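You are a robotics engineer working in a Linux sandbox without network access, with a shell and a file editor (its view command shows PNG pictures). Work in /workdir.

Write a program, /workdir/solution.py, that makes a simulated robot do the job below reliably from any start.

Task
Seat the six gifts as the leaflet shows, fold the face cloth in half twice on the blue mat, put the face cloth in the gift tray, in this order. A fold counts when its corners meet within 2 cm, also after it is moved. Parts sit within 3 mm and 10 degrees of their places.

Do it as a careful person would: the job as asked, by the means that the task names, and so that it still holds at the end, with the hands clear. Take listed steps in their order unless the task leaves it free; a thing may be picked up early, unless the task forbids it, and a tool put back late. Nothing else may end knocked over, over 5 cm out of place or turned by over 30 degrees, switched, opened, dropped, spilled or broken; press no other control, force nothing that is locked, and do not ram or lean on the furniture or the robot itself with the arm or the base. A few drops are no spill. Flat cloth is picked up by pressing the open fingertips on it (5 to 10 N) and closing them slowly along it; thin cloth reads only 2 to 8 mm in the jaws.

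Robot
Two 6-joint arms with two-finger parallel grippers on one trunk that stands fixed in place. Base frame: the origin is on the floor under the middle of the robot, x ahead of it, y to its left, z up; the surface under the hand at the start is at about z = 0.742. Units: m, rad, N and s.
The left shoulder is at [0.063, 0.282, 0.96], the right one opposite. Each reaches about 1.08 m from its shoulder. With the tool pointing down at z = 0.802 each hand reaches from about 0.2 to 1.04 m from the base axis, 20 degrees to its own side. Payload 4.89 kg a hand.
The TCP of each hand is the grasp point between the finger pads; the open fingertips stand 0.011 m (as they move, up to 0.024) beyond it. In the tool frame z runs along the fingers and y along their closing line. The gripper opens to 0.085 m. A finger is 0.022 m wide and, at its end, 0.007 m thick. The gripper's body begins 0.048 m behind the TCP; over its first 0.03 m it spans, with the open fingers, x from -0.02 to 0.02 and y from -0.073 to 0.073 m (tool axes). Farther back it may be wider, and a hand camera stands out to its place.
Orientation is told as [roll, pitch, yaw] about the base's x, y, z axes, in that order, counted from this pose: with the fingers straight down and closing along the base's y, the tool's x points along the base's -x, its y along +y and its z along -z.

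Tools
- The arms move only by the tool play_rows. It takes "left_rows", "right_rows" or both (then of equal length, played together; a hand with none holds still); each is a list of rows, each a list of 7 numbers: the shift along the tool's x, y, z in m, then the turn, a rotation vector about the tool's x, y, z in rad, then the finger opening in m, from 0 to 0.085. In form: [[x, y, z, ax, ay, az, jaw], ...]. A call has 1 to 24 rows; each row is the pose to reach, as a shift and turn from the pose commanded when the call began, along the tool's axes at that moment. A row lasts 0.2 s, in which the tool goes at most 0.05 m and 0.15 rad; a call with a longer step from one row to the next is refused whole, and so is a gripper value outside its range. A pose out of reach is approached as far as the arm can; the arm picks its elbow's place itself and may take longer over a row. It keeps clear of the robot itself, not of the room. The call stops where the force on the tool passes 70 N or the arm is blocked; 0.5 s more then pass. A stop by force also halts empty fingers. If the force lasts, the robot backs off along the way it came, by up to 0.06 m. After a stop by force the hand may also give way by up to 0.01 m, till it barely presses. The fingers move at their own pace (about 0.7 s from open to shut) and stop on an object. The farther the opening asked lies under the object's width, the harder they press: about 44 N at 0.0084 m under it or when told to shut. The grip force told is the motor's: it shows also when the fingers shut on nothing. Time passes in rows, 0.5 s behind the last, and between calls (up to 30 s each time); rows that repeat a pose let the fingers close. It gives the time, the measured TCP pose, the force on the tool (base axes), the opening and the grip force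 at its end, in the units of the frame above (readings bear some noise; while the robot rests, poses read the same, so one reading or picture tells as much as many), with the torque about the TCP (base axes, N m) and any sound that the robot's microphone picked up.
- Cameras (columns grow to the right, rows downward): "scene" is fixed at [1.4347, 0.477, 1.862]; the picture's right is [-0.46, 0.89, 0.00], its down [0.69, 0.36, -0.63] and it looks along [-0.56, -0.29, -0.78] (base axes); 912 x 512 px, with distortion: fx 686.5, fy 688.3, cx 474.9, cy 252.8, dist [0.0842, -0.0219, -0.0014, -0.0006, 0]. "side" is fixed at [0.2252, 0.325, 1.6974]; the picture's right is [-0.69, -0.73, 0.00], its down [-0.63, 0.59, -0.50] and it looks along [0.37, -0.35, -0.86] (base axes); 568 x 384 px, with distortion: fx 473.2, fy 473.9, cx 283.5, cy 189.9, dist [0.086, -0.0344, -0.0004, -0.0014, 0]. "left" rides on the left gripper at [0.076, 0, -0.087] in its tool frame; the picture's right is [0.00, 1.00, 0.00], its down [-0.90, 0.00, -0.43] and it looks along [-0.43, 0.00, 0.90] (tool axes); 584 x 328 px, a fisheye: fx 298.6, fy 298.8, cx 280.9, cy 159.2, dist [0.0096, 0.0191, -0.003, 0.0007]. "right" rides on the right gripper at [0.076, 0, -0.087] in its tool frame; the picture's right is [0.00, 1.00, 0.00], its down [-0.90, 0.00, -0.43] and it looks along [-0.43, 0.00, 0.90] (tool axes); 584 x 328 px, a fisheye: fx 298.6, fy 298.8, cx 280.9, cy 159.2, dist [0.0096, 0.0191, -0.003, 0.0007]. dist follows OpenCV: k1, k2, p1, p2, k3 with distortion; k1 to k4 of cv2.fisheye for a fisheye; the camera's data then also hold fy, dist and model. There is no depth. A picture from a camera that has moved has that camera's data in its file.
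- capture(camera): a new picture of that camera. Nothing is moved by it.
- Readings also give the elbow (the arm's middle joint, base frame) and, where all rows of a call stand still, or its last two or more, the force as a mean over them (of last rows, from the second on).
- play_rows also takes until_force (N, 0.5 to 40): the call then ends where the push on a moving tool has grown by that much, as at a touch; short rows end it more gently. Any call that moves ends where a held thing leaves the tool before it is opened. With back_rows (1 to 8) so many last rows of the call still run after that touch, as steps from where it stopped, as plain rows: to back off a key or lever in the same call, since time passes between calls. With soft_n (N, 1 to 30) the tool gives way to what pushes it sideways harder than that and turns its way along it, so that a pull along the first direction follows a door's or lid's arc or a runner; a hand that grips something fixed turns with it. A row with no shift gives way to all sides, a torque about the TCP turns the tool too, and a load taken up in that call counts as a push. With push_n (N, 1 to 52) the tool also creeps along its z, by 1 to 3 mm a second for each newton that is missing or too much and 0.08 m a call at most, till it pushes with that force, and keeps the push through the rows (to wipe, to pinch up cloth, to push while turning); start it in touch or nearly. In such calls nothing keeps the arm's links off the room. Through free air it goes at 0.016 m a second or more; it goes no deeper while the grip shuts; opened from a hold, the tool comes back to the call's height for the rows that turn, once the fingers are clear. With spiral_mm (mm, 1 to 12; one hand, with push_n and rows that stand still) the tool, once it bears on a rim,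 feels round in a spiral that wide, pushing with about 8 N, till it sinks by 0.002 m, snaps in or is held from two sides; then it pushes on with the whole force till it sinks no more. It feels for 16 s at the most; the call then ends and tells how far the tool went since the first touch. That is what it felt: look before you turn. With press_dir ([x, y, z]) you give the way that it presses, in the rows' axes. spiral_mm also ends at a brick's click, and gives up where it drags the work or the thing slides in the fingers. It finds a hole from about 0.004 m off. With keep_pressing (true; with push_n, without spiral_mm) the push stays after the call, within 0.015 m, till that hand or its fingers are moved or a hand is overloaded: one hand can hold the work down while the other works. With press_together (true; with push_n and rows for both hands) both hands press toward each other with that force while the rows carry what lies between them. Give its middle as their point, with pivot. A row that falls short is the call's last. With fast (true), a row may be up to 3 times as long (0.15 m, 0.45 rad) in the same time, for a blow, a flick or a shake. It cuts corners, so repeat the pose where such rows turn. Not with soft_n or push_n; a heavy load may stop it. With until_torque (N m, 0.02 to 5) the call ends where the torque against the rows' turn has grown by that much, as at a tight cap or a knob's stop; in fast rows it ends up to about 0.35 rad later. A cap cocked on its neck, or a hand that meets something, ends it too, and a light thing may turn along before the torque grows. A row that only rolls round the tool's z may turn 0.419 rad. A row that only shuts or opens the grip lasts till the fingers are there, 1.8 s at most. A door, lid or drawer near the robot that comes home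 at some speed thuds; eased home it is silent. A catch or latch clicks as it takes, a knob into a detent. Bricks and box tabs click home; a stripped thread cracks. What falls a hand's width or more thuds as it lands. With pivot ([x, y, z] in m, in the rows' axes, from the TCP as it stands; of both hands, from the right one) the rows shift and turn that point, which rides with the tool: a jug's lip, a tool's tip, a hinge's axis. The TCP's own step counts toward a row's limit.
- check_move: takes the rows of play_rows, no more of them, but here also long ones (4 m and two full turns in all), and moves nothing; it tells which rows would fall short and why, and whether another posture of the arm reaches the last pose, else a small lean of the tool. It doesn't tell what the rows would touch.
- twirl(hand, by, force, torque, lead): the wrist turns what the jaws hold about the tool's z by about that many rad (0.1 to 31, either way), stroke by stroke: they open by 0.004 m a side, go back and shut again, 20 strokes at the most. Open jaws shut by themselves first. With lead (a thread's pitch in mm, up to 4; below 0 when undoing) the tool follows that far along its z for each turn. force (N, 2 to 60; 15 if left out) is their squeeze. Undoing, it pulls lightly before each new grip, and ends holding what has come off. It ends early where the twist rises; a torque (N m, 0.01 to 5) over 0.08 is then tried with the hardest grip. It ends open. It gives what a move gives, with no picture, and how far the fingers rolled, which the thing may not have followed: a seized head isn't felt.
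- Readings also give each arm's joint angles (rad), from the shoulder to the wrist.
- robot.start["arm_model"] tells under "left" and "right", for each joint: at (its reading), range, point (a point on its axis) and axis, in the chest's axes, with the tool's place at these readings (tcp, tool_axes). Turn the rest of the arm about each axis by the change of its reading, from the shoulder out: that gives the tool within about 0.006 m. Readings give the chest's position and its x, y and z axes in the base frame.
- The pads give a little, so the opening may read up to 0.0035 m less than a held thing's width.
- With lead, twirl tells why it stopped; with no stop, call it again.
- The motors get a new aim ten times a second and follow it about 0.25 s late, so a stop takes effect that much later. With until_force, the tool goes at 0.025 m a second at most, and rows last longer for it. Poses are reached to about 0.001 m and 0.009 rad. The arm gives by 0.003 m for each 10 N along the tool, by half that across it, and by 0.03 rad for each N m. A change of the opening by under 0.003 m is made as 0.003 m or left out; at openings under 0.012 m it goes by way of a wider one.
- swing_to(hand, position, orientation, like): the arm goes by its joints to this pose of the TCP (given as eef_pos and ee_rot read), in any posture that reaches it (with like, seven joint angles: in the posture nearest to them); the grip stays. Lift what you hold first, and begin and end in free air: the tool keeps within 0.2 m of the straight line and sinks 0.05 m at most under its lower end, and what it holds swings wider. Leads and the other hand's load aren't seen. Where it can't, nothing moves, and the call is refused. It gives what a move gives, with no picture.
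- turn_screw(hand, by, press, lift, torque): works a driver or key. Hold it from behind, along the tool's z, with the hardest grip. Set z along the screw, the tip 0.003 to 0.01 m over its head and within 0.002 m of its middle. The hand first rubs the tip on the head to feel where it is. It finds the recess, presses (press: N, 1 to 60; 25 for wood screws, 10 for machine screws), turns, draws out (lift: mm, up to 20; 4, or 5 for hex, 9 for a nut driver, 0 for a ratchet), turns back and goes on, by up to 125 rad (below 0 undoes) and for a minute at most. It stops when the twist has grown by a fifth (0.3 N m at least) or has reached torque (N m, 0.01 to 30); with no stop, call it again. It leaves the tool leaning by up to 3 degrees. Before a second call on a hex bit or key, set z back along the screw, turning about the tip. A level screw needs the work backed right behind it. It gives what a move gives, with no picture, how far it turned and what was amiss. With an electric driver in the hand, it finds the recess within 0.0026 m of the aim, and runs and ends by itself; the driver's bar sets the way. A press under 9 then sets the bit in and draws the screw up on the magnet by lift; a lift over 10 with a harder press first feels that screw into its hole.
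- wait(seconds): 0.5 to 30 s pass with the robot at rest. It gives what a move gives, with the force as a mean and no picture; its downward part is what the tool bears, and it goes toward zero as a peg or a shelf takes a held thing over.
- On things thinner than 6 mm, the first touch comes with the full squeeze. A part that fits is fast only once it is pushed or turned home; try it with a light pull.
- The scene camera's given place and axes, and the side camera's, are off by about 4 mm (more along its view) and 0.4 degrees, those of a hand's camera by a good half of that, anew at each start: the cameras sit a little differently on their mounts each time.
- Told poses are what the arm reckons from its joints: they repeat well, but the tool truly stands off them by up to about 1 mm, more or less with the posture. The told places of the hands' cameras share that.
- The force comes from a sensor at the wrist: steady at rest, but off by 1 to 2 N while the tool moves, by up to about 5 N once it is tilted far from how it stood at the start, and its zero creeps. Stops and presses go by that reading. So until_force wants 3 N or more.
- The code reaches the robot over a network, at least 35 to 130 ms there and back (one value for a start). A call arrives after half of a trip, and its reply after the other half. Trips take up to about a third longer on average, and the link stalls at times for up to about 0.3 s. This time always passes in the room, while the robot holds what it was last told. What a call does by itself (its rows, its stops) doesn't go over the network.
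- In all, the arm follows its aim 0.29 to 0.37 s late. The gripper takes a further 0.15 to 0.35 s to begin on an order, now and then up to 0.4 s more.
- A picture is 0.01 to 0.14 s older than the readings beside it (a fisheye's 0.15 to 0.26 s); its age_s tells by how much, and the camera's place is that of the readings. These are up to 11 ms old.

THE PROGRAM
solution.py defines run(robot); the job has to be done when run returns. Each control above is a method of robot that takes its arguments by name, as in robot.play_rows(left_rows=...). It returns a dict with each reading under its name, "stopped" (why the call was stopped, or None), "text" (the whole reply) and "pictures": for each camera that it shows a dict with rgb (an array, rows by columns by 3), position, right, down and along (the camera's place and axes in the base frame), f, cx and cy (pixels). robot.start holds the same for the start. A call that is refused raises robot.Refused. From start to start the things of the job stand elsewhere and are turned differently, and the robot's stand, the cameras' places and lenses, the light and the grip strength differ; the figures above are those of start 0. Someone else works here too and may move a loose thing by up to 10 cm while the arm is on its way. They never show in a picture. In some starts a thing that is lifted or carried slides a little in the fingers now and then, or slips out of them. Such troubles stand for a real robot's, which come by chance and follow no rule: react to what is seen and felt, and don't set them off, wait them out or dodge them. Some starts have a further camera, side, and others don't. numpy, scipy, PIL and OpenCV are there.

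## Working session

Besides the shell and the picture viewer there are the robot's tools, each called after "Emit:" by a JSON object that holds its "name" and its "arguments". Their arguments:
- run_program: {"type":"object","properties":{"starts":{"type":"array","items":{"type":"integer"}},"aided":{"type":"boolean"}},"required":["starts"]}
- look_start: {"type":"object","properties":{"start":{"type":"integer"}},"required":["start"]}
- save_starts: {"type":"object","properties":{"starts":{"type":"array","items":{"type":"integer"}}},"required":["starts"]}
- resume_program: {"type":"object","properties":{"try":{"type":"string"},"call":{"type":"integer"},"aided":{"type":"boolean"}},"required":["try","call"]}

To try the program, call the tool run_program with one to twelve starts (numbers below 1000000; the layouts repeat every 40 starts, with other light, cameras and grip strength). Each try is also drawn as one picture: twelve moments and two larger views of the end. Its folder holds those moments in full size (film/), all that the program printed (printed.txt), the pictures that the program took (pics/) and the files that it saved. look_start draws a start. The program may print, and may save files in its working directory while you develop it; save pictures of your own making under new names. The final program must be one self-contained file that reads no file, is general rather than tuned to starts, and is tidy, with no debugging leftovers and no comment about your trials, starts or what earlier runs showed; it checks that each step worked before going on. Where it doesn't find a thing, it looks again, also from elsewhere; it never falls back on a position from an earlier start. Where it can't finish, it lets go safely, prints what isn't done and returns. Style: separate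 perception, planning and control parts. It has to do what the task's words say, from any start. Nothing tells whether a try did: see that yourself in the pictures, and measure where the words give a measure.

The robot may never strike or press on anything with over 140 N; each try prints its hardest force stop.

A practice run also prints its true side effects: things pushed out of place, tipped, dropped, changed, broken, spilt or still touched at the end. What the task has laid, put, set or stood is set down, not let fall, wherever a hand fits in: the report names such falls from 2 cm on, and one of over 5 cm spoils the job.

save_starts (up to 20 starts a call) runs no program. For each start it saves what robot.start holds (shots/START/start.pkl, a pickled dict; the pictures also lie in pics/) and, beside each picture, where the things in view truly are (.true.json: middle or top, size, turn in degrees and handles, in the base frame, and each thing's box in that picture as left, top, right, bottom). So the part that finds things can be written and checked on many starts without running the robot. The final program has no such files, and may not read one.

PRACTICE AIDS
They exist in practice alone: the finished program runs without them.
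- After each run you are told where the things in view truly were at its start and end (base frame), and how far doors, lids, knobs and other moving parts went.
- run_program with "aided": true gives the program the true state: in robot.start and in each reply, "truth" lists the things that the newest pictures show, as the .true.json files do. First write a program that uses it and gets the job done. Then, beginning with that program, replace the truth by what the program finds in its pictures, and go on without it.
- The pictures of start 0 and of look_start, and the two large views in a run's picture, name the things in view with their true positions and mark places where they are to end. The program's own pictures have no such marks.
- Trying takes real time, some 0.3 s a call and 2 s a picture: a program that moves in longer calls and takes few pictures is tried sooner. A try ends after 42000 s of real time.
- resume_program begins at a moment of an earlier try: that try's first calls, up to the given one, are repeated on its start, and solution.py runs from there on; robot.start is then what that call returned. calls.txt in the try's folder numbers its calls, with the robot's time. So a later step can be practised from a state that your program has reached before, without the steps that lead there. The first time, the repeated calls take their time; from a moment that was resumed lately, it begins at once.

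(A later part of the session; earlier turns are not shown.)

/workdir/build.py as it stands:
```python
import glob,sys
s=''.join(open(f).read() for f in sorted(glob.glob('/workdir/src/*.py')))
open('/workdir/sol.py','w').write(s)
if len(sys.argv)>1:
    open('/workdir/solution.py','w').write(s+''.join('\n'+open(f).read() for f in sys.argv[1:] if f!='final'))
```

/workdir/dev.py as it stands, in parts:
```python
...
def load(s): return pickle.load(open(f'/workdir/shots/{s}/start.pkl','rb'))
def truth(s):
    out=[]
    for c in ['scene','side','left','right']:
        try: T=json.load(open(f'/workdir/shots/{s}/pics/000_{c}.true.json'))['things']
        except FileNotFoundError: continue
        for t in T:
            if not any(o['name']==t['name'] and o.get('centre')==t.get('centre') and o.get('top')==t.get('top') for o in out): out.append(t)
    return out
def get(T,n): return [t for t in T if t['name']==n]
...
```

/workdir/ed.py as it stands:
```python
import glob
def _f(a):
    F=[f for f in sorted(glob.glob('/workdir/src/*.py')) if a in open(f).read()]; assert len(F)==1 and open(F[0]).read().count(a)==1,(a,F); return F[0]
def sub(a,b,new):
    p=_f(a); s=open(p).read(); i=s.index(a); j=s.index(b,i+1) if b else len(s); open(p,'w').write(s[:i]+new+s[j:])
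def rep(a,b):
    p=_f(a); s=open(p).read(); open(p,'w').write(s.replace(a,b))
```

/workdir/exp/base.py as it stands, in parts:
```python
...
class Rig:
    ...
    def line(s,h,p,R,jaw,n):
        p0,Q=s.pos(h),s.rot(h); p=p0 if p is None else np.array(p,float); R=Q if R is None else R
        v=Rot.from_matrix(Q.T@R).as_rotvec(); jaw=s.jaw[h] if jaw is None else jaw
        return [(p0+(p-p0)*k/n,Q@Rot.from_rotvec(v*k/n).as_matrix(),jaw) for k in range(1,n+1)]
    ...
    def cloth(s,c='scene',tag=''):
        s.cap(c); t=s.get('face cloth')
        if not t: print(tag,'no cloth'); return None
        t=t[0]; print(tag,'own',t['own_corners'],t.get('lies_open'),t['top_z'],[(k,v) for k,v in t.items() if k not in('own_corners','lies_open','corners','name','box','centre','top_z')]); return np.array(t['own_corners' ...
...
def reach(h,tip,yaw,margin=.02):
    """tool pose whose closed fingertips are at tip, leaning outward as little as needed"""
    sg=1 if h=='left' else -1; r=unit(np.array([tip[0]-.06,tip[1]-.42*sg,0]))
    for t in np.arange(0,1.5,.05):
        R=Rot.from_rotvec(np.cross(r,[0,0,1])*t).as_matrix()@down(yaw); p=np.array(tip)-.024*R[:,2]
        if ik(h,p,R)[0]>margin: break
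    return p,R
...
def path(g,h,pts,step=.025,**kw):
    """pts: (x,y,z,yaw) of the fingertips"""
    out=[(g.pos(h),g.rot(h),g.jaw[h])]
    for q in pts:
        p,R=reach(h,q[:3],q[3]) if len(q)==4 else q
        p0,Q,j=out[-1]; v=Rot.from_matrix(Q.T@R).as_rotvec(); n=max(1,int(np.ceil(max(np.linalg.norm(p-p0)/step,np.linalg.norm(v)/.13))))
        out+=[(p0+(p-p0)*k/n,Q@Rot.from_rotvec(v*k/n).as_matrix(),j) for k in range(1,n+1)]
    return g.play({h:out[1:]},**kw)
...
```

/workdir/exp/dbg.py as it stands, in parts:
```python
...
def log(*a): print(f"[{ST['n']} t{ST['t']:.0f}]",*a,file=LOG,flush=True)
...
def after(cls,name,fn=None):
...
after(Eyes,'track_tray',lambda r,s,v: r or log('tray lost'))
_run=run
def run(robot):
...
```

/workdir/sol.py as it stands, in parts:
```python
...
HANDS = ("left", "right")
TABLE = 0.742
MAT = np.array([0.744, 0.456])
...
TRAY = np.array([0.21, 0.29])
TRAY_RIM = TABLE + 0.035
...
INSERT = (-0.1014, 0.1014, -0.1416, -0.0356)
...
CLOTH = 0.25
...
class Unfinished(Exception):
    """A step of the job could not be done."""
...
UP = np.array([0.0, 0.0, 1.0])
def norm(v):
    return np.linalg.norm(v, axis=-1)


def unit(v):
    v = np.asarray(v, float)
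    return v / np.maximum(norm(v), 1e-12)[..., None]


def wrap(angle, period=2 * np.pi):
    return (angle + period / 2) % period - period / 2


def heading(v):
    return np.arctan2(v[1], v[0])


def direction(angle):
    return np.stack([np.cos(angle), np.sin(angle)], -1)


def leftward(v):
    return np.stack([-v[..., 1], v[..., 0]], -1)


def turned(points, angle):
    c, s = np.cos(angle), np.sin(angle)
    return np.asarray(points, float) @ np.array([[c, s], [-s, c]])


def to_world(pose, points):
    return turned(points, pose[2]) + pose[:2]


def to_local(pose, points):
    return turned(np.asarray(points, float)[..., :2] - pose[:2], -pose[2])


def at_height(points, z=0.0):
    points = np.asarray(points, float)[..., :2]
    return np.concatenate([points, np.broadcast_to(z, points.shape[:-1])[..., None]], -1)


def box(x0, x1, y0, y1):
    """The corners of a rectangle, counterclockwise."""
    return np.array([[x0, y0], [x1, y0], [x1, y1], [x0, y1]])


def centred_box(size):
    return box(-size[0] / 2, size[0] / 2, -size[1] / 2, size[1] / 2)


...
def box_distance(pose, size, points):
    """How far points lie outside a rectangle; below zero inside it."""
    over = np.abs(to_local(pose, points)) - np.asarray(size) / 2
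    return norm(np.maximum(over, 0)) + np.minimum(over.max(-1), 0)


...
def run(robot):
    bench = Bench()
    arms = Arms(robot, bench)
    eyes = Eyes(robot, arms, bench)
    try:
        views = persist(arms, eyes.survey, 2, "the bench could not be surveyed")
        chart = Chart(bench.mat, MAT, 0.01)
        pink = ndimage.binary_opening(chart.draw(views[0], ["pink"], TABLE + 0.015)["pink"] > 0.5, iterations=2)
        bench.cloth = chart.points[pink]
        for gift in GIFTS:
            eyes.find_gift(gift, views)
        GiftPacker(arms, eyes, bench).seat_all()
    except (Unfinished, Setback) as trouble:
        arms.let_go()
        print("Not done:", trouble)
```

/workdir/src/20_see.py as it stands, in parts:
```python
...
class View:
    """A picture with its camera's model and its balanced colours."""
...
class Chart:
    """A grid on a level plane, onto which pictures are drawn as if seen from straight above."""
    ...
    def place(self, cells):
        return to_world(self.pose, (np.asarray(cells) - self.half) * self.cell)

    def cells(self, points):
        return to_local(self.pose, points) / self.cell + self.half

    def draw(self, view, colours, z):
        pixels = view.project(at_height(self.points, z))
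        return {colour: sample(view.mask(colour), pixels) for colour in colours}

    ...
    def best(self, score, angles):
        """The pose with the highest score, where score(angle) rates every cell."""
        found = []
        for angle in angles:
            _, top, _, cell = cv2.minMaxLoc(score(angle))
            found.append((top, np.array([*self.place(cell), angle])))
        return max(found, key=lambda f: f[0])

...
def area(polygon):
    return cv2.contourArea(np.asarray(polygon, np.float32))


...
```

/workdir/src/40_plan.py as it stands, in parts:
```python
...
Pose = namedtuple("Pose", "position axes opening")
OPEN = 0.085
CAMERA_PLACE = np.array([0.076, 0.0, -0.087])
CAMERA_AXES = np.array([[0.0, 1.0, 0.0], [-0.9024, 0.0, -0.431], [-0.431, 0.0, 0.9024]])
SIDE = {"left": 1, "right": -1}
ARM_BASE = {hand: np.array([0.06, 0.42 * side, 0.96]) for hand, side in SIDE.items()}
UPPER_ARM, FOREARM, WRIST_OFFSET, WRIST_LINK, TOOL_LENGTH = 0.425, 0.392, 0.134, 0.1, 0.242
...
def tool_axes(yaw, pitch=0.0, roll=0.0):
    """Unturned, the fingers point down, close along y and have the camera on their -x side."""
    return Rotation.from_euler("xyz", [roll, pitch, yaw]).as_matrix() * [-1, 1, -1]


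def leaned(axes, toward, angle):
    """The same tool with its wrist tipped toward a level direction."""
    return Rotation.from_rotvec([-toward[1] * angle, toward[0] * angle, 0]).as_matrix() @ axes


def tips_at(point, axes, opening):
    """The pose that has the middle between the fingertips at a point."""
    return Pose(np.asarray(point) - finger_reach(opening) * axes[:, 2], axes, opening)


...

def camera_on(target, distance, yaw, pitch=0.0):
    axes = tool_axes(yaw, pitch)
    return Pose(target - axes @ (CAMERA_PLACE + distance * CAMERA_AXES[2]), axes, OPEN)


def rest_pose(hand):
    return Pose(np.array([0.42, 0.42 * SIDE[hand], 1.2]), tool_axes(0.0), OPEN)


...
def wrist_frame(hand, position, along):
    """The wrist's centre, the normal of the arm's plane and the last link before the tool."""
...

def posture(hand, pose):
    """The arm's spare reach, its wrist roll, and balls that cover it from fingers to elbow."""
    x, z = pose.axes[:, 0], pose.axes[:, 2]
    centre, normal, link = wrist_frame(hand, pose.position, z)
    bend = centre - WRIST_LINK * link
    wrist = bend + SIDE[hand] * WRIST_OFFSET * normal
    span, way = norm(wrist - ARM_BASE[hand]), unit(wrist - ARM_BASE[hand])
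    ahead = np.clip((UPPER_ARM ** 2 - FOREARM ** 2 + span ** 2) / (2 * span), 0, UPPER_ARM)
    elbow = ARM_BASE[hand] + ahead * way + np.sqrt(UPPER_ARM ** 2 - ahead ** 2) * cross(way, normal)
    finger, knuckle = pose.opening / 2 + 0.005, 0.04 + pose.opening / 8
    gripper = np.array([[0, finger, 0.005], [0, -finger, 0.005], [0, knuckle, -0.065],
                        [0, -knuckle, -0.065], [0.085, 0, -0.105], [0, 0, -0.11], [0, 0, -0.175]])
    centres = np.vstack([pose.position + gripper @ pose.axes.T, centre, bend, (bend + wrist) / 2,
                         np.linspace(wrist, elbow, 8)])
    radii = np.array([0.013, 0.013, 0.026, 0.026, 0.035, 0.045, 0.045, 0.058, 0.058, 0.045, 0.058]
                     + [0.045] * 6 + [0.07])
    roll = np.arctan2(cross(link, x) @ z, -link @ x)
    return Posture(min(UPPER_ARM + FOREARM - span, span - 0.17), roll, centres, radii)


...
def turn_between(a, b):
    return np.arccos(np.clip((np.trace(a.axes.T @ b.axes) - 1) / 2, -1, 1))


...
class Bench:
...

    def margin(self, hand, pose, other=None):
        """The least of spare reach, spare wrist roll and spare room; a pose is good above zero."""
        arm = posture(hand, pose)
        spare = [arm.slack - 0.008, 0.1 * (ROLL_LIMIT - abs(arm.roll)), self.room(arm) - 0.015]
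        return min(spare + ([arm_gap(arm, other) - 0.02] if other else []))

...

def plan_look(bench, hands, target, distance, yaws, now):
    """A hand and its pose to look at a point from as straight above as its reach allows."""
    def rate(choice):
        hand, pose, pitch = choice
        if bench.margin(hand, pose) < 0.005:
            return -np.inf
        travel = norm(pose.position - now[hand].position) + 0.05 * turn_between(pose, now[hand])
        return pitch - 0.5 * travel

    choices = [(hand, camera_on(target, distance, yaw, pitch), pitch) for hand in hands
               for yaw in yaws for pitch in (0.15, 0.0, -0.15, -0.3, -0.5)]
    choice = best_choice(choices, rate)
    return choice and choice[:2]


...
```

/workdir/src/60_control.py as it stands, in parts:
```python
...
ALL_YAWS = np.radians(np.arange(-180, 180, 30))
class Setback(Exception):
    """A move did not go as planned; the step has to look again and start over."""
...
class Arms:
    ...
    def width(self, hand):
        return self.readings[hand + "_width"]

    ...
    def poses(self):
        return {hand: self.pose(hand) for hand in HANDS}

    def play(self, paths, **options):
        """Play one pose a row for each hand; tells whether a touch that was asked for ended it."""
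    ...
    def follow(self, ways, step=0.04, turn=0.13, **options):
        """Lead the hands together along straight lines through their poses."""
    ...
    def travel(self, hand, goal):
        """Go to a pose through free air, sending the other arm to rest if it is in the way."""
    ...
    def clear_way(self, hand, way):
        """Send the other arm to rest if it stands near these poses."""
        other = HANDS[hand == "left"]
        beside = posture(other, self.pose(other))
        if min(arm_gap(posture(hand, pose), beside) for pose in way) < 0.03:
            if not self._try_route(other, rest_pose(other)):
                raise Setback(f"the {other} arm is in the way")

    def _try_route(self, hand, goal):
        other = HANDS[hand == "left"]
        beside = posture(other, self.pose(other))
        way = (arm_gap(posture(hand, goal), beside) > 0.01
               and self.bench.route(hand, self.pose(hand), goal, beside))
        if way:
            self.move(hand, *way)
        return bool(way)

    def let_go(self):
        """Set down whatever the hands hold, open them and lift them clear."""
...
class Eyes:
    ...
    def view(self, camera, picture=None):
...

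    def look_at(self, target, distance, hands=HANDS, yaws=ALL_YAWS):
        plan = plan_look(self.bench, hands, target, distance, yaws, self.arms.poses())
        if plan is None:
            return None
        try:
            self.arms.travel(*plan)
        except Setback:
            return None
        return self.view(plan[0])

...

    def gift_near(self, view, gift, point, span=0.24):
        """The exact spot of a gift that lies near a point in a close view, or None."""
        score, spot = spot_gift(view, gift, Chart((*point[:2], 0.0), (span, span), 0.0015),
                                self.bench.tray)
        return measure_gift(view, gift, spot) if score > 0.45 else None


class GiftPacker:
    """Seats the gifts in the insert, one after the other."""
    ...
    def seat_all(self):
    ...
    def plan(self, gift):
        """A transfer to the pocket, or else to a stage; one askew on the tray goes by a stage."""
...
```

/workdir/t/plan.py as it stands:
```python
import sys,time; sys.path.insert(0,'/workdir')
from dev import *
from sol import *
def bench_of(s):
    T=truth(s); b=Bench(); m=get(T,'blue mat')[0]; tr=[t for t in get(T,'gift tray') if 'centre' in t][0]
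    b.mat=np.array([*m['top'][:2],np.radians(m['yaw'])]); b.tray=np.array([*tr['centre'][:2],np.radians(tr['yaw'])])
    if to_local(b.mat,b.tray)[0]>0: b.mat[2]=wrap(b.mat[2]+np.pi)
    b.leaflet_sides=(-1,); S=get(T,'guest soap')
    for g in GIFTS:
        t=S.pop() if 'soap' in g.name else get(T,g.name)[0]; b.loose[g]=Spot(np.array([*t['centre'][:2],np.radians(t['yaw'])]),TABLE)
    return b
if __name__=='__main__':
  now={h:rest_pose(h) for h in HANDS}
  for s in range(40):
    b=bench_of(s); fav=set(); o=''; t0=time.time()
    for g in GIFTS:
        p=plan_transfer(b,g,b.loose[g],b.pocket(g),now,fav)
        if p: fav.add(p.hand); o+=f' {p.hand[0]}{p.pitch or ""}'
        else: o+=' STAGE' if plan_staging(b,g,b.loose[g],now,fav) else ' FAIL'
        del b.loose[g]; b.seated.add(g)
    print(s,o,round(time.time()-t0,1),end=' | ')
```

View /workdir/v/m0.png

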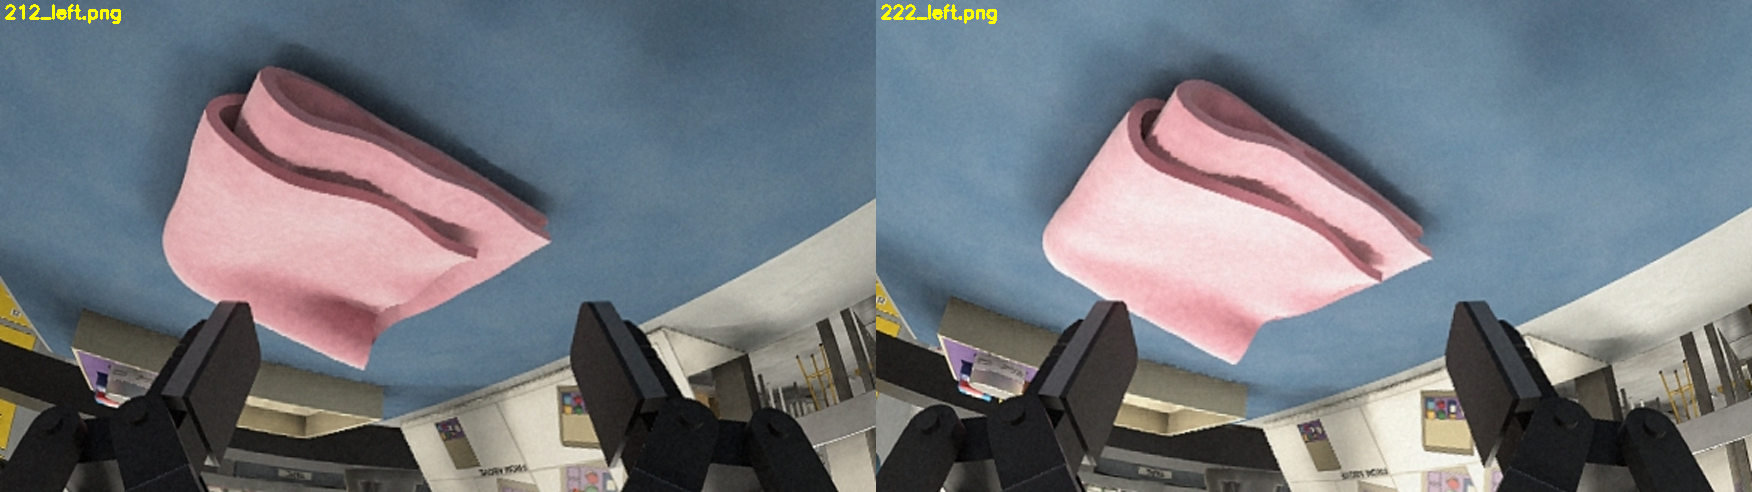

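```bash
cd /workdir && cat > src/25_see_cloth.py <<'E'
# A corner of the cloth's outline: where it is, the heading into the cloth, and its angle.
Corner = namedtuple("Corner", "point inward angle")


def cloth_outline(view, mat, z=TABLE + 0.004):
    """The cloth's outline, counterclockwise in steps of 1 mm, and whether all of it is in view."""
    chart = Chart(mat, MAT + 0.36, 0.0015)
    layer = chart.draw(view, ("pink", "seen"), z)
    pink = cv2.GaussianBlur(layer["pink"], (0, 0), 1.0) > 0.5
    labels, count = ndimage.label(pink)
    near = box_distance(mat, MAT, chart.points) < 0
    sizes = np.bincount(labels[near & pink], minlength=count + 1) * chart.cell ** 2
    if sizes.max() < 0.001:
        return None, False
    blob = np.uint8(labels == sizes.argmax())
    whole = layer["seen"][cv2.dilate(blob, np.ones((7, 7), np.uint8)) > 0].min() > 0.5
    contour = max(cv2.findContours(blob, cv2.RETR_EXTERNAL, cv2.CHAIN_APPROX_NONE)[0], key=len)
    ring = ndimage.gaussian_filter1d(chart.place(contour[::-1, 0]), 1.2, axis=0, mode="wrap")
    ring = np.vstack([ring, ring[:1]])
    way = np.concatenate([[0], np.cumsum(norm(np.diff(ring, axis=0)))])
    return np.stack([np.interp(np.arange(0, way[-1], 0.001), way, c) for c in ring.T], 1), whole


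def outline_corners(outline):
    """The outline's convex corners, each where the straight bits on its two sides meet."""
    back, ahead = (unit(np.roll(outline, k, 0) - outline) for k in (18, -18))
    angles = np.arctan2((leftward(ahead) * back).sum(1), (ahead * back).sum(1)) % (2 * np.pi)
    corners = []
    for k in np.nonzero((angles == ndimage.minimum_filter1d(angles, 31, mode="wrap")) & (angles < 2.3))[0]:
        a, b = (outline[(k + side * np.arange(6, 28)) % len(outline)] for side in (-1, 1))
        ways = [unit(bit[11:].mean(0) - bit[:11].mean(0)) for bit in (a, b)]
        run = np.linalg.lstsq(np.stack([ways[0], -ways[1]], 1), b.mean(0) - a.mean(0), rcond=None)[0][0]
        point = a.mean(0) + run * ways[0]
        corners.append(Corner(point if norm(point - outline[k]) < 0.006 else outline[k],
                              heading(ways[0] + ways[1]), np.arccos(np.clip(ways[0] @ ways[1], -1, 1))))
    return corners


def flat_square(outline):
    """The four corners, counterclockwise, if the cloth lies spread out; else None."""
    quads = [np.array([corner.point for corner in four])
             for four in itertools.combinations(outline_corners(outline), 4)]
    if not quads:
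        return None
    quad = max(quads, key=area)
    sides, diagonals = norm(quad - np.roll(quad, 1, 0)), norm(quad[:2] - quad[2:])
    spread = (np.abs(sides - CLOTH).max() < 0.012 and np.ptp(diagonals) < 0.022
              and area(outline) > 0.93 * CLOTH ** 2)
    return quad if spread else None


E
cat > src/45_plan_cloth.py <<'E'
# A knot of a stroke on the cloth: the fingertips' place, the heading along which they close, their
# opening, the wrist's tilt toward that heading, and whether the tool may lean to gain reach.
Knot = namedtuple("Knot", "point heading opening tilt loose", defaults=(0.0, 0.0, True))
# How a hand does a stroke: on which side its camera is, and its pitch about the closing line.
STYLES = [(side, pitch) for pitch in (0.0, 0.15, -0.15, 0.3, -0.3, 0.45, -0.45) for side in (1, -1)]

PINCH = 0.04
PINCH_SLIDE = 0.4 * PINCH
CLOTH_HOVER = TABLE + 0.085
# The first fold puts the upper layer this far toward the end that stays down in the second, to
# make up for the shorter way of the inner layers round the second crease.
LAYER_LEAD = 0.009


def knot_pose(hand, knot, style):
    side, pitch = style
    axes = leaned(tool_axes(knot.heading + side * np.pi / 2, pitch), direction(knot.heading), knot.tilt)
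    home = unit((ARM_BASE[hand] - knot.point)[:2])
    for lean in np.arange(0, 0.81 if knot.loose else 0.01, 0.04):
        tool = leaned(axes, home, lean)
        rise = 0.011 * abs(tool[2, 0]) + knot.opening / 2 * (abs(tool[2, 1]) - abs(axes[2, 1]))
        pose = tips_at(knot.point + UP * rise, tool, knot.opening)
        if wrist_span(hand, pose) < UPPER_ARM + FOREARM - 0.012:
            break
    return pose


def stroke_options(bench, hand, knots):
    """Each style in which a hand can do a stroke, the most upright first, with the arm's postures."""
    for style in STYLES:
        arms = []
        for knot in knots:
            pose = knot_pose(hand, knot, style)
            arm = posture(hand, pose)
            if bench.margin(hand, pose) < 0 or bench.tray_room(arm) < 0:
                break
            if arms and abs(arm.roll - arms[-1].roll) > np.pi:
                break
            arms.append(arm)
        else:
            yield style, arms


def plan_styles(bench, strokes):
    """A style for each hand so that they can do their strokes together, or None."""
    options = [stroke_options(bench, hand, knots) for hand, knots in strokes.items()]
    if len(options) == 1:
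        return next(({hand: style for hand in strokes} for style, _ in options[0]), None)
    first = list(options[0])
    pairs = itertools.product(first, options[1] if first else ())
    for (a, one), (b, other) in sorted(pairs, key=lambda p: abs(p[0][0][1]) + abs(p[1][0][1])):
        if min(map(arm_gap, one, other)) > 0.02:
            return dict(zip(strokes, (a, b)))
    return None


def slant(styles):
    return np.inf if styles is None else sum(abs(pitch) for _, pitch in styles.values())


def pinch_knots(point, inward):
    """Above a point, open on the cloth there, and shut."""
    return [Knot(at_height(point, CLOTH_HOVER), inward, PINCH, 0.0, False),
            Knot(at_height(point, TABLE + 0.007), inward, PINCH, 0.0, False),
            Knot(at_height(point + PINCH_SLIDE * direction(inward), TABLE + 0.004), inward, 0.0, 0.0, False)]


def scoop_knots(edge, inward, thickness, floor=TABLE, count=14):
    """The inner finger rests on the layers while the outer one, on the mat, pushes them up to it."""
    knots, way = [], direction(inward)
    for opening in np.linspace(0.046 + 0.6 * thickness, 0.004 + thickness, count + 1):
        tilt = np.arcsin(thickness / (opening + 0.007))
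        inset = 0.034 + 0.55 * thickness - opening / 2 * np.cos(tilt)
        z = floor + thickness - 0.0015 - opening / 2 * np.sin(tilt)
        knots.append(Knot(at_height(edge + inset * way, z), inward, opening, -tilt, False))
    return [knots[0]._replace(point=at_height(knots[0].point, CLOTH_HOVER))] + knots


def arc_knots(start, end, height, tilt, count=16):
    """From a knot over an arc to a point, where the fingers open and brush the edge out flat."""
    knots, way = [], at_height(direction(start.heading))
    for t in np.linspace(0, 1, count + 1)[1:]:
        point = start.point + (end - start.point) * (t / 2 + (1 - np.cos(np.pi * t)) / 4)
        knots.append(Knot(point + UP * height * np.sin(np.pi * t), start.heading, 0.0,
                          start.tilt + (tilt - start.tilt) * t))
    return knots + [Knot(end + way * run, start.heading, 0.035, tilt) for run in (0.012, 0.072)]


def first_fold_strokes(square, hands, toward, count=16):
    """Corners 0 and 3 of the square go onto 1 and 2; toward is 1 to lead to 3's side, else -1."""
    strokes, across = {}, unit(square[2] - square[1])
    for hand, held, met, side in zip(hands, square[[0, 3]], square[[1, 2]], (1, -1)):
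        way, inset = unit(met - held), 0.013 * side * across
        pinch = pinch_knots(held + inset + 0.025 * way, heading(way))
        end = at_height(met + inset - 0.056 * way + toward * LAYER_LEAD * across, TABLE + 0.016)
        strokes[hand] = pinch + arc_knots(pinch[-1], end, 0.065, 0.0, count)
    return strokes


def second_fold_stroke(moving, staying, to_crease, count=14):
    """The double corner at one end of the strip goes onto the one at its other end."""
    way, inset = unit(staying - moving), 0.045 * to_crease
    scoop = scoop_knots(moving + inset, heading(way), 0.008, count=count)
    end = at_height(staying + inset - 0.035 * way, TABLE + 0.03)
    return scoop + arc_knots(scoop[-1], end, 0.065, 0.0, count)


def best_hand(bench, knots):
    """The hand that does a stroke most nearly upright: its stroke and style, or None."""
    hands = sorted(HANDS, key=lambda hand: norm(ARM_BASE[hand] - knots[0].point))
    styles = min((plan_styles(bench, {hand: knots}) for hand in hands), key=slant)
    return styles and ({hand: knots for hand in styles}, styles)


Folding = namedtuple("Folding", "slant square hands toward")


def plan_folding(bench, square):
    """How to do both folds and then get at the corners, with side 3-0 of the square going first."""
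    if box_distance(bench.mat, MAT, np.vstack([square[1:3], (square[:2].mean(0), square[2:].mean(0))])).max() > -0.01:
        return None
    plans, to_crease = [], unit(square[0] - square[1])
    for toward, (moving, staying) in ((1, square[[1, 2]]), (-1, square[[2, 1]])):
        first, hands = min((slant(plan_styles(bench, first_fold_strokes(square, hands, toward, 2))), hands)
                           for hands in (HANDS, HANDS[::-1]))
        if not np.isfinite(first):
            continue
        later = [best_hand(bench, knots) for knots in (
            second_fold_stroke(moving, staying, to_crease, 2),
            scoop_knots(staying + 0.04 * to_crease, heading(moving - staying), 0.015, count=1))]
        if all(later):
            plans.append(Folding(first + 2 * sum(slant(styles) for _, styles in later), square, hands, toward))
    return min(plans, key=lambda plan: plan.slant, default=None)


def folding_places(bench):
    """Squares on the free part of the mat, those best within both arms' reach first."""
    rated = []
    for centre in Chart(bench.mat, MAT - CLOTH, 0.02).points.reshape(-1, 2):
        for angle in bench.mat[2] + np.radians(np.arange(0, 360, 15)):
            square = to_world(np.array([*centre, angle]), centred_box((CLOTH, CLOTH)))
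            if box_distance(bench.mat, MAT, square).max() > -0.035:
                continue
            if box_distance(bench.tray, TRAY, np.linspace(square, np.roll(square, 1, 0), 6)).min() < 0.045:
                continue
            far = np.array([norm(square - ARM_BASE[hand][:2]) for hand in HANDS]) - (0, 0.06, 0.06, 0)
            stretch = min(max(far[0, :2].max(), far[1, 2:].max()), max(far[1, :2].max(), far[0, 2:].max()))
            rated.append((max(stretch, 0.8) + 0.1 * stretch - 0.05 * np.cos(angle)
                          + 0.2 * abs(to_local(bench.mat, centre)[1]), square))
    return [square for _, square in sorted(rated, key=lambda r: r[0])]


E
python - <<'E'
from ed import *
rep('''def posture(hand, pose):''','''def wrist_span(hand, pose):
    centre, normal, link = wrist_frame(hand, pose.position, pose.axes[:, 2])
    return norm(centre - WRIST_LINK * link + SIDE[hand] * WRIST_OFFSET * normal - ARM_BASE[hand])


def posture(hand, pose):''')
rep('''    def margin(self, hand, pose, other=None):''','''    def tray_room(self, arm):
        """How far an arm stays from the tray with the gifts in it."""
        insert = np.array([*to_world(self.tray, box(*INSERT).mean(0)), self.tray[2]])
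        return min((np.hypot(np.maximum(box_distance(pose, size, arm.centres), 0),
                             np.maximum(arm.centres[:, 2] - top, 0)) - arm.radii).min()
                   for pose, size, top in ((self.tray, TRAY, TRAY_RIM),
                                           (insert, np.ptp(box(*INSERT), axis=0), TABLE + 0.062)))

    def margin(self, hand, pose, other=None):''')
rep('''    return np.linalg.norm(v, axis=-1)''','''    return np.sqrt(np.square(v).sum(-1))''')
E
python build.py; cat > t/fplan.py <<'E'
import sys,time; sys.path.insert(0,'/workdir/t')
from plan import *
for s in range(40):
    b=bench_of(s); t0=time.time(); P=folding_places(b); t1=time.time(); best=None
    for k,sq in enumerate(P[:60]):
        p=plan_folding(b,sq)
        if p and (best is None or p.slant<best[1].slant-1e-6): best=(k,p)
        if best and best[1].slant==0: break
    if best:
        k,p=best; S=first_fold_strokes(p.square,p.hands,p.toward,2); st=plan_styles(b,S)
        print(s,k,'sl %.2f'%p.slant,p.square.mean(0).round(2),'u',round(np.degrees(heading(p.square[1]-p.square[0]))),p.hands[0][0],p.toward,'lean',[[round(np.degrees(np.arccos(-knot_pose(h,S[h][i],st[h]).axes[2,2]))) for i in (-3,-1)] for h in S],'%.1f %.1f'%(t1-t0,time.time()-t1))
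    else: print(s,'NONE')
E
python t/fplan.py
```

```text
0 30 sl 0.00 [ 0.77 -0.04] u 22 r 1 lean [[0, 7], [0, 0]] 0.2 8.4
1 1 sl 0.00 [0.68 0.01] u -8 r 1 lean [[0, 0], [0, 0]] 0.2 0.6
2 1 sl 0.00 [ 0.8  -0.26] u 32 r 1 lean [[0, 2], [0, 7]] 0.2 0.2
3 6 sl 0.00 [ 0.77 -0.09] u 17 r 1 lean [[0, 2], [0, 0]] 0.2 1.7
4 0 sl 0.60 [0.76 0.03] u -7 r 1 lean [[0, 0], [0, 0]] 0.2 12.5
5 1 sl 0.15 [0.72 0.39] u -36 r 1 lean [[9, 13], [0, 0]] 0.2 5.2
6 38 sl 0.00 [ 0.73 -0.03] u 25 r 1 lean [[0, 2], [0, 0]] 0.2 11.0
7 4 sl 0.00 [ 0.78 -0.22] u 17 r 1 lean [[0, 0], [0, 9]] 0.2 0.7
8 41 sl 0.00 [ 0.72 -0.02] u 27 r 1 lean [[0, 2], [0, 0]] 0.2 11.8
9 0 sl 0.00 [ 0.73 -0.24] u 36 r 1 lean [[0, 0], [0, 0]] 0.2 0.2
10 2 sl 0.00 [ 0.78 -0.26] u 19 r 1 lean [[0, 0], [5, 14]] 0.2 0.4
11 11 sl 0.00 [0.7  0.02] u -10 r 1 lean [[0, 0], [0, 0]] 0.2 3.4
12 45 sl 0.45 [0.72 0.17] u -79 r -1 lean [[0, 0], [9, 9]] 0.2 7.2
13 1 sl 0.00 [0.76 0.34] u -18 r 1 lean [[14, 25], [0, 0]] 0.2 0.4
14 2 sl 0.00 [0.73 0.16] u -18 r 1 lean [[0, 0], [0, 0]] 0.2 0.7
15 51 sl 0.30 [ 0.8  -0.04] u 31 r 1 lean [[0, 16], [0, 0]] 0.2 15.5
16 0 sl 0.00 [0.76 0.06] u -7 r 1 lean [[0, 0], [0, 0]] 0.2 0.3
17 35 sl 0.00 [ 0.72 -0.06] u 33 r 1 lean [[0, 0], [0, 0]] 0.2 9.9
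18 0 sl 0.30 [ 0.85 -0.03] u 5 r 1 lean [[0, 16], [0, 14]] 0.2 13.9
19 0 sl 0.30 [0.75 0.05] u -7 r 1 lean [[0, 0], [0, 0]] 0.2 11.6
20 0 sl 0.60 [0.74 0.02] u -5 r 1 lean [[0, 0], [0, 0]] 0.2 14.9
21 52 sl 1.20 [0.8  0.13] u -57 r -1 lean [[9, 9], [7, 17]] 0.2 6.8
22 NONE
23 49 sl 0.00 [ 0.69 -0.04] u 31 r 1 lean [[0, 0], [0, 0]] 0.2 13.0
24 0 sl 0.00 [ 0.76 -0.21] u 22 r 1 lean [[0, 0], [0, 0]] 0.2 0.2
25 5 sl 0.90 [ 0.83 -0.13] u -6 r 1 lean [[0, 2], [11, 28]] 0.2 7.7
26 28 sl 0.00 [0.71 0.16] u 11 r 1 lean [[0, 11], [0, 0]] 0.2 6.2
27 50 sl 0.00 [ 0.74 -0.  ] u 30 r 1 lean [[0, 9], [0, 0]] 0.2 13.9
28 3 sl 0.00 [ 0.72 -0.14] u 27 r 1 lean [[0, 0], [0, 0]] 0.2 1.0
29 50 sl 0.00 [ 0.72 -0.02] u 32 r 1 lean [[0, 2], [0, 0]] 0.2 14.4
30 0 sl 0.00 [0.69 0.07] u 5 r 1 lean [[0, 0], [0, 0]] 0.2 0.3
31 2 sl 0.90 [0.83 0.07] u -3 r 1 lean [[0, 16], [0, 7]] 0.2 14.9
32 0 sl 0.30 [0.8  0.07] u -9 r 1 lean [[0, 7], [0, 7]] 0.2 15.7
33 4 sl 0.00 [0.77 0.05] u -25 r 1 lean [[0, 0], [0, 7]] 0.2 1.6
34 0 sl 0.30 [ 0.76 -0.05] u 3 r 1 lean [[0, 0], [0, 0]] 0.2 13.5
35 0 sl 0.00 [0.71 0.04] u -10 r 1 lean [[0, 0], [0, 0]] 0.2 0.3
36 2 sl 0.00 [ 0.75 -0.12] u 18 r 1 lean [[0, 0], [0, 0]] 0.2 0.7
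37 33 sl 0.00 [ 0.74 -0.09] u 32 r 1 lean [[0, 0], [0, 0]] 0.2 9.2
38 8 sl 0.60 [ 0.75 -0.03] u -13 r 1 lean [[0, 0], [0, 5]] 0.2 11.5
39 6 sl 0.00 [0.69 0.05] u 2 r 1 lean [[0, 0], [0, 0]] 0.2 2.0
```

```bash
cd /workdir && cat >> src/45_plan_cloth.py <<'E'
def plan_workplace(bench):
    """The square on which the cloth is best spread out for folding."""
    plans = []
    for square in folding_places(bench):
        plans += filter(None, [plan_folding(bench, square)])
        if plans and (plans[-1].slant == 0 or len(plans) == 10):
            break
    if not plans:
        raise Unfinished("there is no room within reach to fold the face cloth")
    return min(plans, key=lambda plan: plan.slant).square


def corner_pinch(outline, corner, inward):
    """The point nearest to a corner at which both open fingers stand on the cloth, or None."""
    ring = np.float32(outline[::3])
    spots = turned([(x, y) for x in (-PINCH / 2, PINCH / 2) for y in (-0.006, 0.006)], inward)
    points = Chart((*corner.point, inward), (0.11, 0.11), 0.003).points.reshape(-1, 2)
    for point in points[np.argsort(norm(points - corner.point))]:
        if all(cv2.pointPolygonTest(ring, tuple(point + spot), True) > 0.004 for spot in spots):
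            return point
    return None


def lay_knots(pinch, end, way, hang, closing):
    """Lift the cloth clear, then draw it down onto the mat so that it trails from the end that way."""
    def knot(run, height, opening=0.0):
        return Knot(at_height(end + run * way, TABLE + height), closing, opening)

    raised = pinch[-1]._replace(point=pinch[-1].point + UP * 0.5 * hang, loose=True)
    top = knot(hang + 0.06, hang + 0.06)
    between = [Knot(raised.point + t * (top.point - raised.point) + UP * 0.2 * t * (1 - t),
                    raised.heading + t * wrap(closing - raised.heading)) for t in (1 / 3, 2 / 3)]
    return pinch + [raised, *between, top, knot(hang / 2 + 0.035, hang / 2 + 0.035), knot(0.045, 0.035),
                    knot(0.005, 0.015), knot(0.0, 0.005), knot(-PINCH_SLIDE, 0.005, PINCH),
                    knot(-0.03, 0.012, PINCH), knot(-0.03, 0.08, PINCH)]


def sharpness(corner):
    """From 0 to 1: how much a corner of the outline looks like one of the cloth's own."""
    return np.interp(np.degrees(corner.angle), (20, 60, 80, 100, 130), (0.7, 0.8, 1, 1, 0))


def plan_drag(bench, outline, corners, square):
    """Strokes and styles for one hand to lay the cloth along a diagonal by one of its corners."""
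    for corner, turn in itertools.product(corners, (0.0, 0.8, -0.8, 1.6)):
        point = corner_pinch(outline, corner, corner.inward + turn)
        for k in (0, 3, 1, 2) if point is not None else ():
            way = unit(square[k - 2] - square[k])
            plan = best_hand(bench, lay_knots(pinch_knots(point, corner.inward + turn),
                                              square[k] + 0.06 * way, way, 0.31, heading(way) + turn))
            if plan:
                return plan
    return None


def plan_spread(bench, outline, pair, square):
    """Strokes and styles for both hands to lay the cloth on the square by two of its corners."""
    grips = []
    for corner, partner in (pair, pair[::-1]):
        off = wrap(corner.inward - heading(partner.point - corner.point))
        square_on = corner.angle > 1.2 and abs(abs(off) - corner.angle / 2) < 0.45
        inward = corner.inward + square_on * np.sign(off) * corner.angle / 2
        point = corner_pinch(outline, corner, inward)
        if point is None:
            return None
        grips.append((pinch_knots(point, inward), np.sign(off) * (np.pi / 2 if square_on else 1.0),
                      0.013 if square_on else 0.028))
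    plans = []
    for k, hands, order in itertools.product((0, 1, 3, 2), (HANDS, HANDS[::-1]), (1, -1)):
        ends, way = square[[k, k - 1]][::order], unit(square[k - 3] - square[k])
        strokes = {}
        for hand, (pinch, off, inset), end, partner in zip(hands, grips, ends, ends[::-1]):
            strokes[hand] = lay_knots(pinch, end + inset * unit(partner - end) + 0.045 * way, way, 0.215,
                                      heading(partner - end) + off)
        styles = plan_styles(bench, strokes)
        if styles:
            turned_over = direction(strokes[hands[0]][-1].heading) @ way < 0
            plans.append((slant(styles) + 0.2 * (k > 0) + 0.1 * turned_over, strokes, styles))
            if plans[-1][0] == 0:
                break
    return min(plans, key=lambda plan: plan[0])[1:] if plans else None


def plan_unfolding(bench, outline, square, chance):
    """The next move toward a flat cloth; chance varies the choice so that no failure repeats."""
    corners = sorted(outline_corners(outline), key=lambda corner: -(
        sharpness(corner) + 8 * norm(corner.point - outline.mean(0))
        - 2 * norm(corner.point) + chance()))

    def promise(pair):
        a, b = pair
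        apart = norm(a.point - b.point)
        along = [abs(abs(wrap(p.inward - heading(q.point - p.point))) - p.angle / 2) for p, q in (pair, pair[::-1])]
        return (sharpness(a) + sharpness(b) - 0.3 * sum(along) + chance()
                + np.interp(apart, (0.12, 0.22, 0.245, 0.258, 0.275), (0, 0.6, 1.2, 1.2, -1)))

    pairs = [pair for pair in itertools.combinations(corners, 2)
             if 0.13 < norm(pair[0].point - pair[1].point) < 0.275 and area(outline) > 0.36 * CLOTH ** 2]
    for pair in sorted(pairs, key=promise, reverse=True)[:4]:
        plan = plan_spread(bench, outline, pair, square)
        if plan:
            return plan
    nearest = outline[norm(outline).argmin()]
    return plan_drag(bench, outline, corners + [Corner(nearest, heading(outline.mean(0) - nearest), np.pi)], square)


E
cat > src/65_control_cloth.py <<'E'
class ClothFolder:
    """Spreads the face cloth, folds it twice and lays it in the tray."""

    def __init__(self, arms, eyes, bench):
        self.arms, self.eyes, self.bench = arms, eyes, bench
        self.random = np.random.default_rng(0)

    def trace(self, strokes, styles, part, **options):
        return self.arms.follow({hand: [knot_pose(hand, knot, styles[hand]) for knot in knots[part]]
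                                 for hand, knots in strokes.items()}, **options)

    def get_ready(self, strokes, styles, outline):
        """Bring the hands to their first knots, and see that the cloth still lies as it did."""
        goals = {hand: knot_pose(hand, knots[0], styles[hand]) for hand, knots in strokes.items()}
        for hand in goals if len(goals) == 1 else ():
            self.arms.clear_way(hand, [knot_pose(hand, knot, styles[hand]) for knot in strokes[hand]])
        for hand in (*goals, *goals):
            now = self.arms.pose(hand)
            if norm(now.position - goals[hand].position) > 0.012 or turn_between(now, goals[hand]) > 0.08:
                self.arms.travel(hand, goals[hand])
        if any(norm(self.arms.pose(hand).position - goal.position) > 0.012 for hand, goal in goals.items()):
            raise Setback("the arms are in each other's way")
        hand = next(iter(goals))
        if not lies_as_before(self.eyes.view(hand), outline, strokes[hand][0].point):
            raise Setback("the face cloth has moved")

    def pinch(self, strokes, styles):
        """Press the open fingertips on the cloth and close them along it."""
        near = {hand: [knots[1]._replace(point=knots[1].point + UP * 0.02)] for hand, knots in strokes.items()}
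        self.trace(near, styles, slice(None), step=0.02)
        self.trace(strokes, styles, slice(1, 2), step=0.004, until_force=6)
        paths = {}
        for hand, knots in strokes.items():
            now, slide = self.arms.pose(hand), at_height(knots[2].point - knots[1].point)
            paths[hand] = [Pose(now.position + t * slide, now.axes, PINCH * (1 - t))
                           for t in np.clip(np.arange(-3, 8) / 6, 0, 1)]
        self.arms.play(paths, push_n=7)
        self.expect_cloth(strokes)

    def expect_cloth(self, hands, least=0.002):
        if min(self.arms.width(hand) for hand in hands) < least:
            raise Setback("the fingers did not get the face cloth")

    def spread(self):
        """Lay the cloth out until it is flat where it can be folded; gives its outline and the plan."""
        workplace = plan_workplace(self.bench)
        for count in range(6):
            try:
                outline = self.eyes.find_cloth()
                quad = flat_square(outline)
                plans = [plan_folding(self.bench, np.roll(quad, k, 0)) for k in range(4) if quad is not None]
                if any(plans):
                    return outline, min(filter(None, plans), key=lambda plan: plan.slant)
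                plan = plan_unfolding(self.bench, outline, workplace, lambda: self.random.normal(0, 0.03 * count))
                if plan is None:
                    raise Setback("no hand reaches the face cloth")
                self.get_ready(*plan, outline)
                self.pinch(*plan)
                self.trace(*plan, slice(3, 7), step=0.03)
                self.trace(*plan, slice(7, 10), step=0.025)
                self.trace(*plan, slice(10, 12), step=0.003)
                self.trace(*plan, slice(12, None), step=0.012)
                self.bench.cloth = workplace
            except Setback:
                self.arms.let_go()
        raise Unfinished("the face cloth could not be spread out")

    def fold_once(self, outline, plan):
        strokes = first_fold_strokes(plan.square, plan.hands, plan.toward)
        styles = plan_styles(self.bench, first_fold_strokes(plan.square, plan.hands, plan.toward, 2))
        self.get_ready(strokes, styles, outline)
        self.pinch(strokes, styles)
        self.fold_over(strokes, styles, 3)

    def fold_over(self, strokes, styles, first):
        self.trace(strokes, styles, slice(first, first + 4))
        self.trace(strokes, styles, slice(first + 4, -2))
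        self.trace(strokes, styles, slice(-2, -1), step=0.003)
        self.trace(strokes, styles, slice(-1, None), step=0.01)
        for hand in strokes:
            self.arms.rise(hand, CLOTH_HOVER)


E
cat >> src/25_see_cloth.py <<'E'
def lies_as_before(view, outline, point):
    """Whether, around a point, a close view shows cloth just where the outline has it."""
    chart = Chart((*point[:2], 0.0), (0.2, 0.2), 0.002)
    layer = chart.draw(view, ("pink", "seen"), TABLE + 0.004)
    inside = cv2.fillPoly(np.zeros(layer["pink"].shape, np.uint8), [np.int32(chart.cells(outline) + 0.5)], 1)
    depth = np.maximum(ndimage.distance_transform_edt(inside), ndimage.distance_transform_edt(1 - inside))
    wrong = (depth * chart.cell > 0.016) & (layer["seen"] > 0.5) & ((layer["pink"] > 0.5) != inside)
    return wrong.sum() * chart.cell ** 2 < 0.0015


E
python - <<'E'
from ed import *
rep('''    def gift_near(self''','''    def find_cloth(self, z=TABLE + 0.004, distance=0.48):
        """The cloth's outline, taken to be at a height, from a hand's view that shows all of it."""
        bench = self.bench
        guesses = [bench.cloth.mean(0)] if len(bench.cloth) else []
        guesses += [to_world(bench.mat, (x, 0)) for x in (0.0, 0.2, -0.2)]
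        partial = None
        for count in range(5):
            target = at_height(guesses[0], z)
            hands = sorted(HANDS, key=lambda h: (h not in self.mounts, norm(ARM_BASE[h] - target)))
            for hand in hands[::-1] if count == 3 else hands:
                self.arms.clear_view(hand, target)
                view = self.look_at(target, distance + 0.03 * min(count, 2), [hand], raised=0.14)
                if view:
                    break
            outline, whole = cloth_outline(view or self.view(self.fixed[0]), bench.mat, z)
            if outline is None:
                guesses.append(guesses.pop(0))
                continue
            bench.cloth, partial, guesses[0] = outline[::10], outline, outline.mean(0)
            if whole and view:
                break
        if partial is None:
            raise Unfinished("the face cloth was not found")
        return partial

    def gift_near(self''')
rep('''    def look_at(self, target, distance, hands=HANDS, yaws=ALL_YAWS):
        plan = plan_look(self.bench, hands, target, distance, yaws, self.arms.poses())''','''    def look_at(self, target, distance, hands=HANDS, yaws=ALL_YAWS, raised=0.0):
        plan = plan_look(self.bench, hands, target, distance, yaws, raised, self.arms.poses())''')
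rep('def plan_look(bench, hands, target, distance, yaws, now):','def plan_look(bench, hands, target, distance, yaws, raised, now):')
rep('camera_on(target, distance, yaw, pitch), pitch) for hand','camera_on(target, distance, yaw, pitch, raised), pitch) for hand')
sub('def camera_on(','def rest_pose','''def camera_on(target, distance, yaw, pitch, raised):
    """The pose that shows a target in the hand's picture, raised by an angle over its middle."""
    axes, ray = tool_axes(yaw, pitch), np.cos(raised) * CAMERA_AXES[2] - np.sin(raised) * CAMERA_AXES[1]
    return Pose(target - axes @ (CAMERA_PLACE + distance * ray), axes, OPEN)


''')
rep('''    def _try_route''','''    def clear_view(self, hand, target):
        """Send the other arm to rest if it may hide what this hand is to look at."""
        other = HANDS[hand == "left"]
        if norm((posture(other, self.pose(other)).centres - target)[:, :2]).min() < 0.28:
            self._try_route(other, rest_pose(other))

    def _try_route''')
rep('''        GiftPacker(arms, eyes, bench).seat_all()
''','''        GiftPacker(arms, eyes, bench).seat_all()
        folder = ClothFolder(arms, eyes, bench)
        folder.fold_once(*folder.spread())
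        eyes.find_cloth()
''')
s=open('/workdir/exp/dbg.py').read()
s=s.replace('_run=run','''def own(): return np.array(TR['face cloth'][0]['own_corners'])
def fc(r,s,*a,**k):
    with open('state%d.pkl'%ST['n'],'wb') as o: pickle.dump(dict(mat=s.bench.mat,tray=s.bench.tray,leaf=s.bench.leaflet_sides,mounts=s.mounts,cloth=s.bench.cloth),o)
    if 'face cloth' not in TR: return log('cloth',round(area(r)/CLOTH**2,2))
    K=own(); log('cloth area %.2f true %.2f'%(area(r)/CLOTH**2,TR['face cloth'][0]['lies_open']),'sides',(norm(K-np.roll(K,-1,0))*1000).round().astype(int),'diag',(norm(K[:2]-K[2:])*1000).round().astype(int),'cand',' '.join('%d:%d/%d°'%(norm(K[:,:2]-c.point).argmin(),norm(K[:,:2]-c.point).min()*1000,np.degrees(c.angle)) for c in outline_corners(r)))
after(Eyes,'find_cloth',fc)
after(ClothFolder,'pinch',lambda r,s,S,st: log('   pinch',[(h[0],st[h],round(s.arms.width(h)*1000,1),*([int(norm(own()[:,:2]-S[h][1].point[:2]).argmin()),round(norm(own()[:,:2]-S[h][1].point[:2]).min()*1000)] if TR else [])) for h in S]))
after(ClothFolder,'get_ready')
_run=run''')
open('/workdir/exp/dbg.py','w').write(s)
E
python build.py; cat > t/unf.py <<'E'
import sys,time,glob; sys.path.insert(0,'/workdir/t')
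from plan import *; from caps import caps
for s in [1,2,5,8,13,16,18,21,25,31]:
    b=bench_of(s); v=View(load(s)['pictures']['scene']); o,w=cloth_outline(v,b.mat); t0=time.time(); sq=plan_workplace(b); t1=time.time()
    K=np.array(get(truth(s),'face cloth')[0]['own_corners'])[:,:2]
    p=plan_unfolding(b,o,sq,lambda:0); t2=time.time()
    print(s,w,round(area(o)/.0625,2),' '.join('%d:%d/%d°'%(norm(K-c.point).argmin(),norm(K-c.point).min()*1000,np.degrees(c.angle)) for c in outline_corners(o)),p and p[1],p and [round(norm(K[2]-k[1].point[:2])*1000) for k in p[0].values()],end=' ')
    o=np.concatenate([np.linspace(a,c,250,endpoint=False) for a,c in zip(sq,np.roll(sq,-1,0))]); p=plan_unfolding(b,o,sq,lambda:0); print(flat_square(o) is not None,p and p[1],'%.1f %.1f %.1f'%(t1-t0,t2-t1,time.time()-t2))
E
python t/unf.py
```

```text
1 True 0.26 3:6/125° 0:21/82° 0:42/77° 2:43/95° 2:8/107° {'right': (1, 0.0)} [41] True {'left': (-1, 0.0), 'right': (-1, 0.15)} 0.7 0.0 1.3
2 True 0.23 3:5/140° 0:16/92° 2:38/93° 2:8/108° {'right': (-1, 0.0)} [36] True {'right': (1, -0.3), 'left': (-1, 0.45)} 0.4 0.0 0.8
5 True 0.28 3:35/132° 2:46/110° 2:1/84° {'left': (1, 0.0)} [32] True {'right': (1, -0.15), 'left': (1, 0.0)} 3.2 0.0 0.5
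8 True 0.27 3:21/149° 0:22/128° 0:41/79° 2:33/108° 2:11/93° {'left': (1, 0.0)} [24] True {'left': (-1, 0.0), 'right': (-1, 0.15)} 3.4 0.0 1.3
13 True 0.27 0:63/125° 0:71/59° 2:47/108° 2:7/80° {'left': (-1, 0.0)} [43] True {'right': (1, 0.45), 'left': (1, 0.0)} 0.5 0.0 1.1
16 False 0.25 3:22/65° 3:41/122° 0:17/105° 0:43/71° 2:64/110° 2:6/86° {'left': (1, 0.0)} [176] True {'left': (-1, -0.15), 'right': (1, 0.0)} 0.4 0.0 1.2
18 True 0.23 0:23/86° 2:41/90° 2:11/107° {'left': (1, 0.45)} [37] True {'right': (1, -0.45), 'left': (-1, 0.3)} 2.7 0.0 0.8
21 True 0.23 3:11/106° 0:2/126° 0:39/85° 2:59/79° 2:9/88° {'left': (1, 0.0)} [47] True {'left': (-1, -0.15), 'right': (1, 0.15)} 30.4 0.0 0.8
25 True 0.22 3:12/131° 0:20/125° 0:35/82° 2:39/88° 2:12/114° {'right': (1, 0.0)} [23] True {'left': (1, 0.0), 'right': (1, 0.0)} 32.4 0.0 1.1
31 True 0.26 0:18/106° 0:38/94° 2:44/109° 2:7/101° {'left': (1, 0.15)} [37] True {'left': (-1, -0.15), 'right': (1, 0.15)} 10.3 0.0 0.8
```

```bash
cd /workdir && python - <<'E'
from ed import *
rep('''    for pair in sorted(pairs, key=promise, reverse=True)[:4]:
        plan = plan_spread(bench, outline, pair, square)
        if plan:
            return plan
''','''    rated = sorted(((promise(pair), pair) for pair in pairs), key=lambda r: -r[0])[:5]
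    plans = [(score, plan_spread(bench, outline, pair, square)) for score, pair in rated]
    plans = [(score - 0.5 * slant(plan[1]), plan) for score, plan in plans if plan]
    if plans:
        return max(plans, key=lambda p: p[0])[1]
''')
E
python build.py exp/dbg.py
```

```text
(no output)
```

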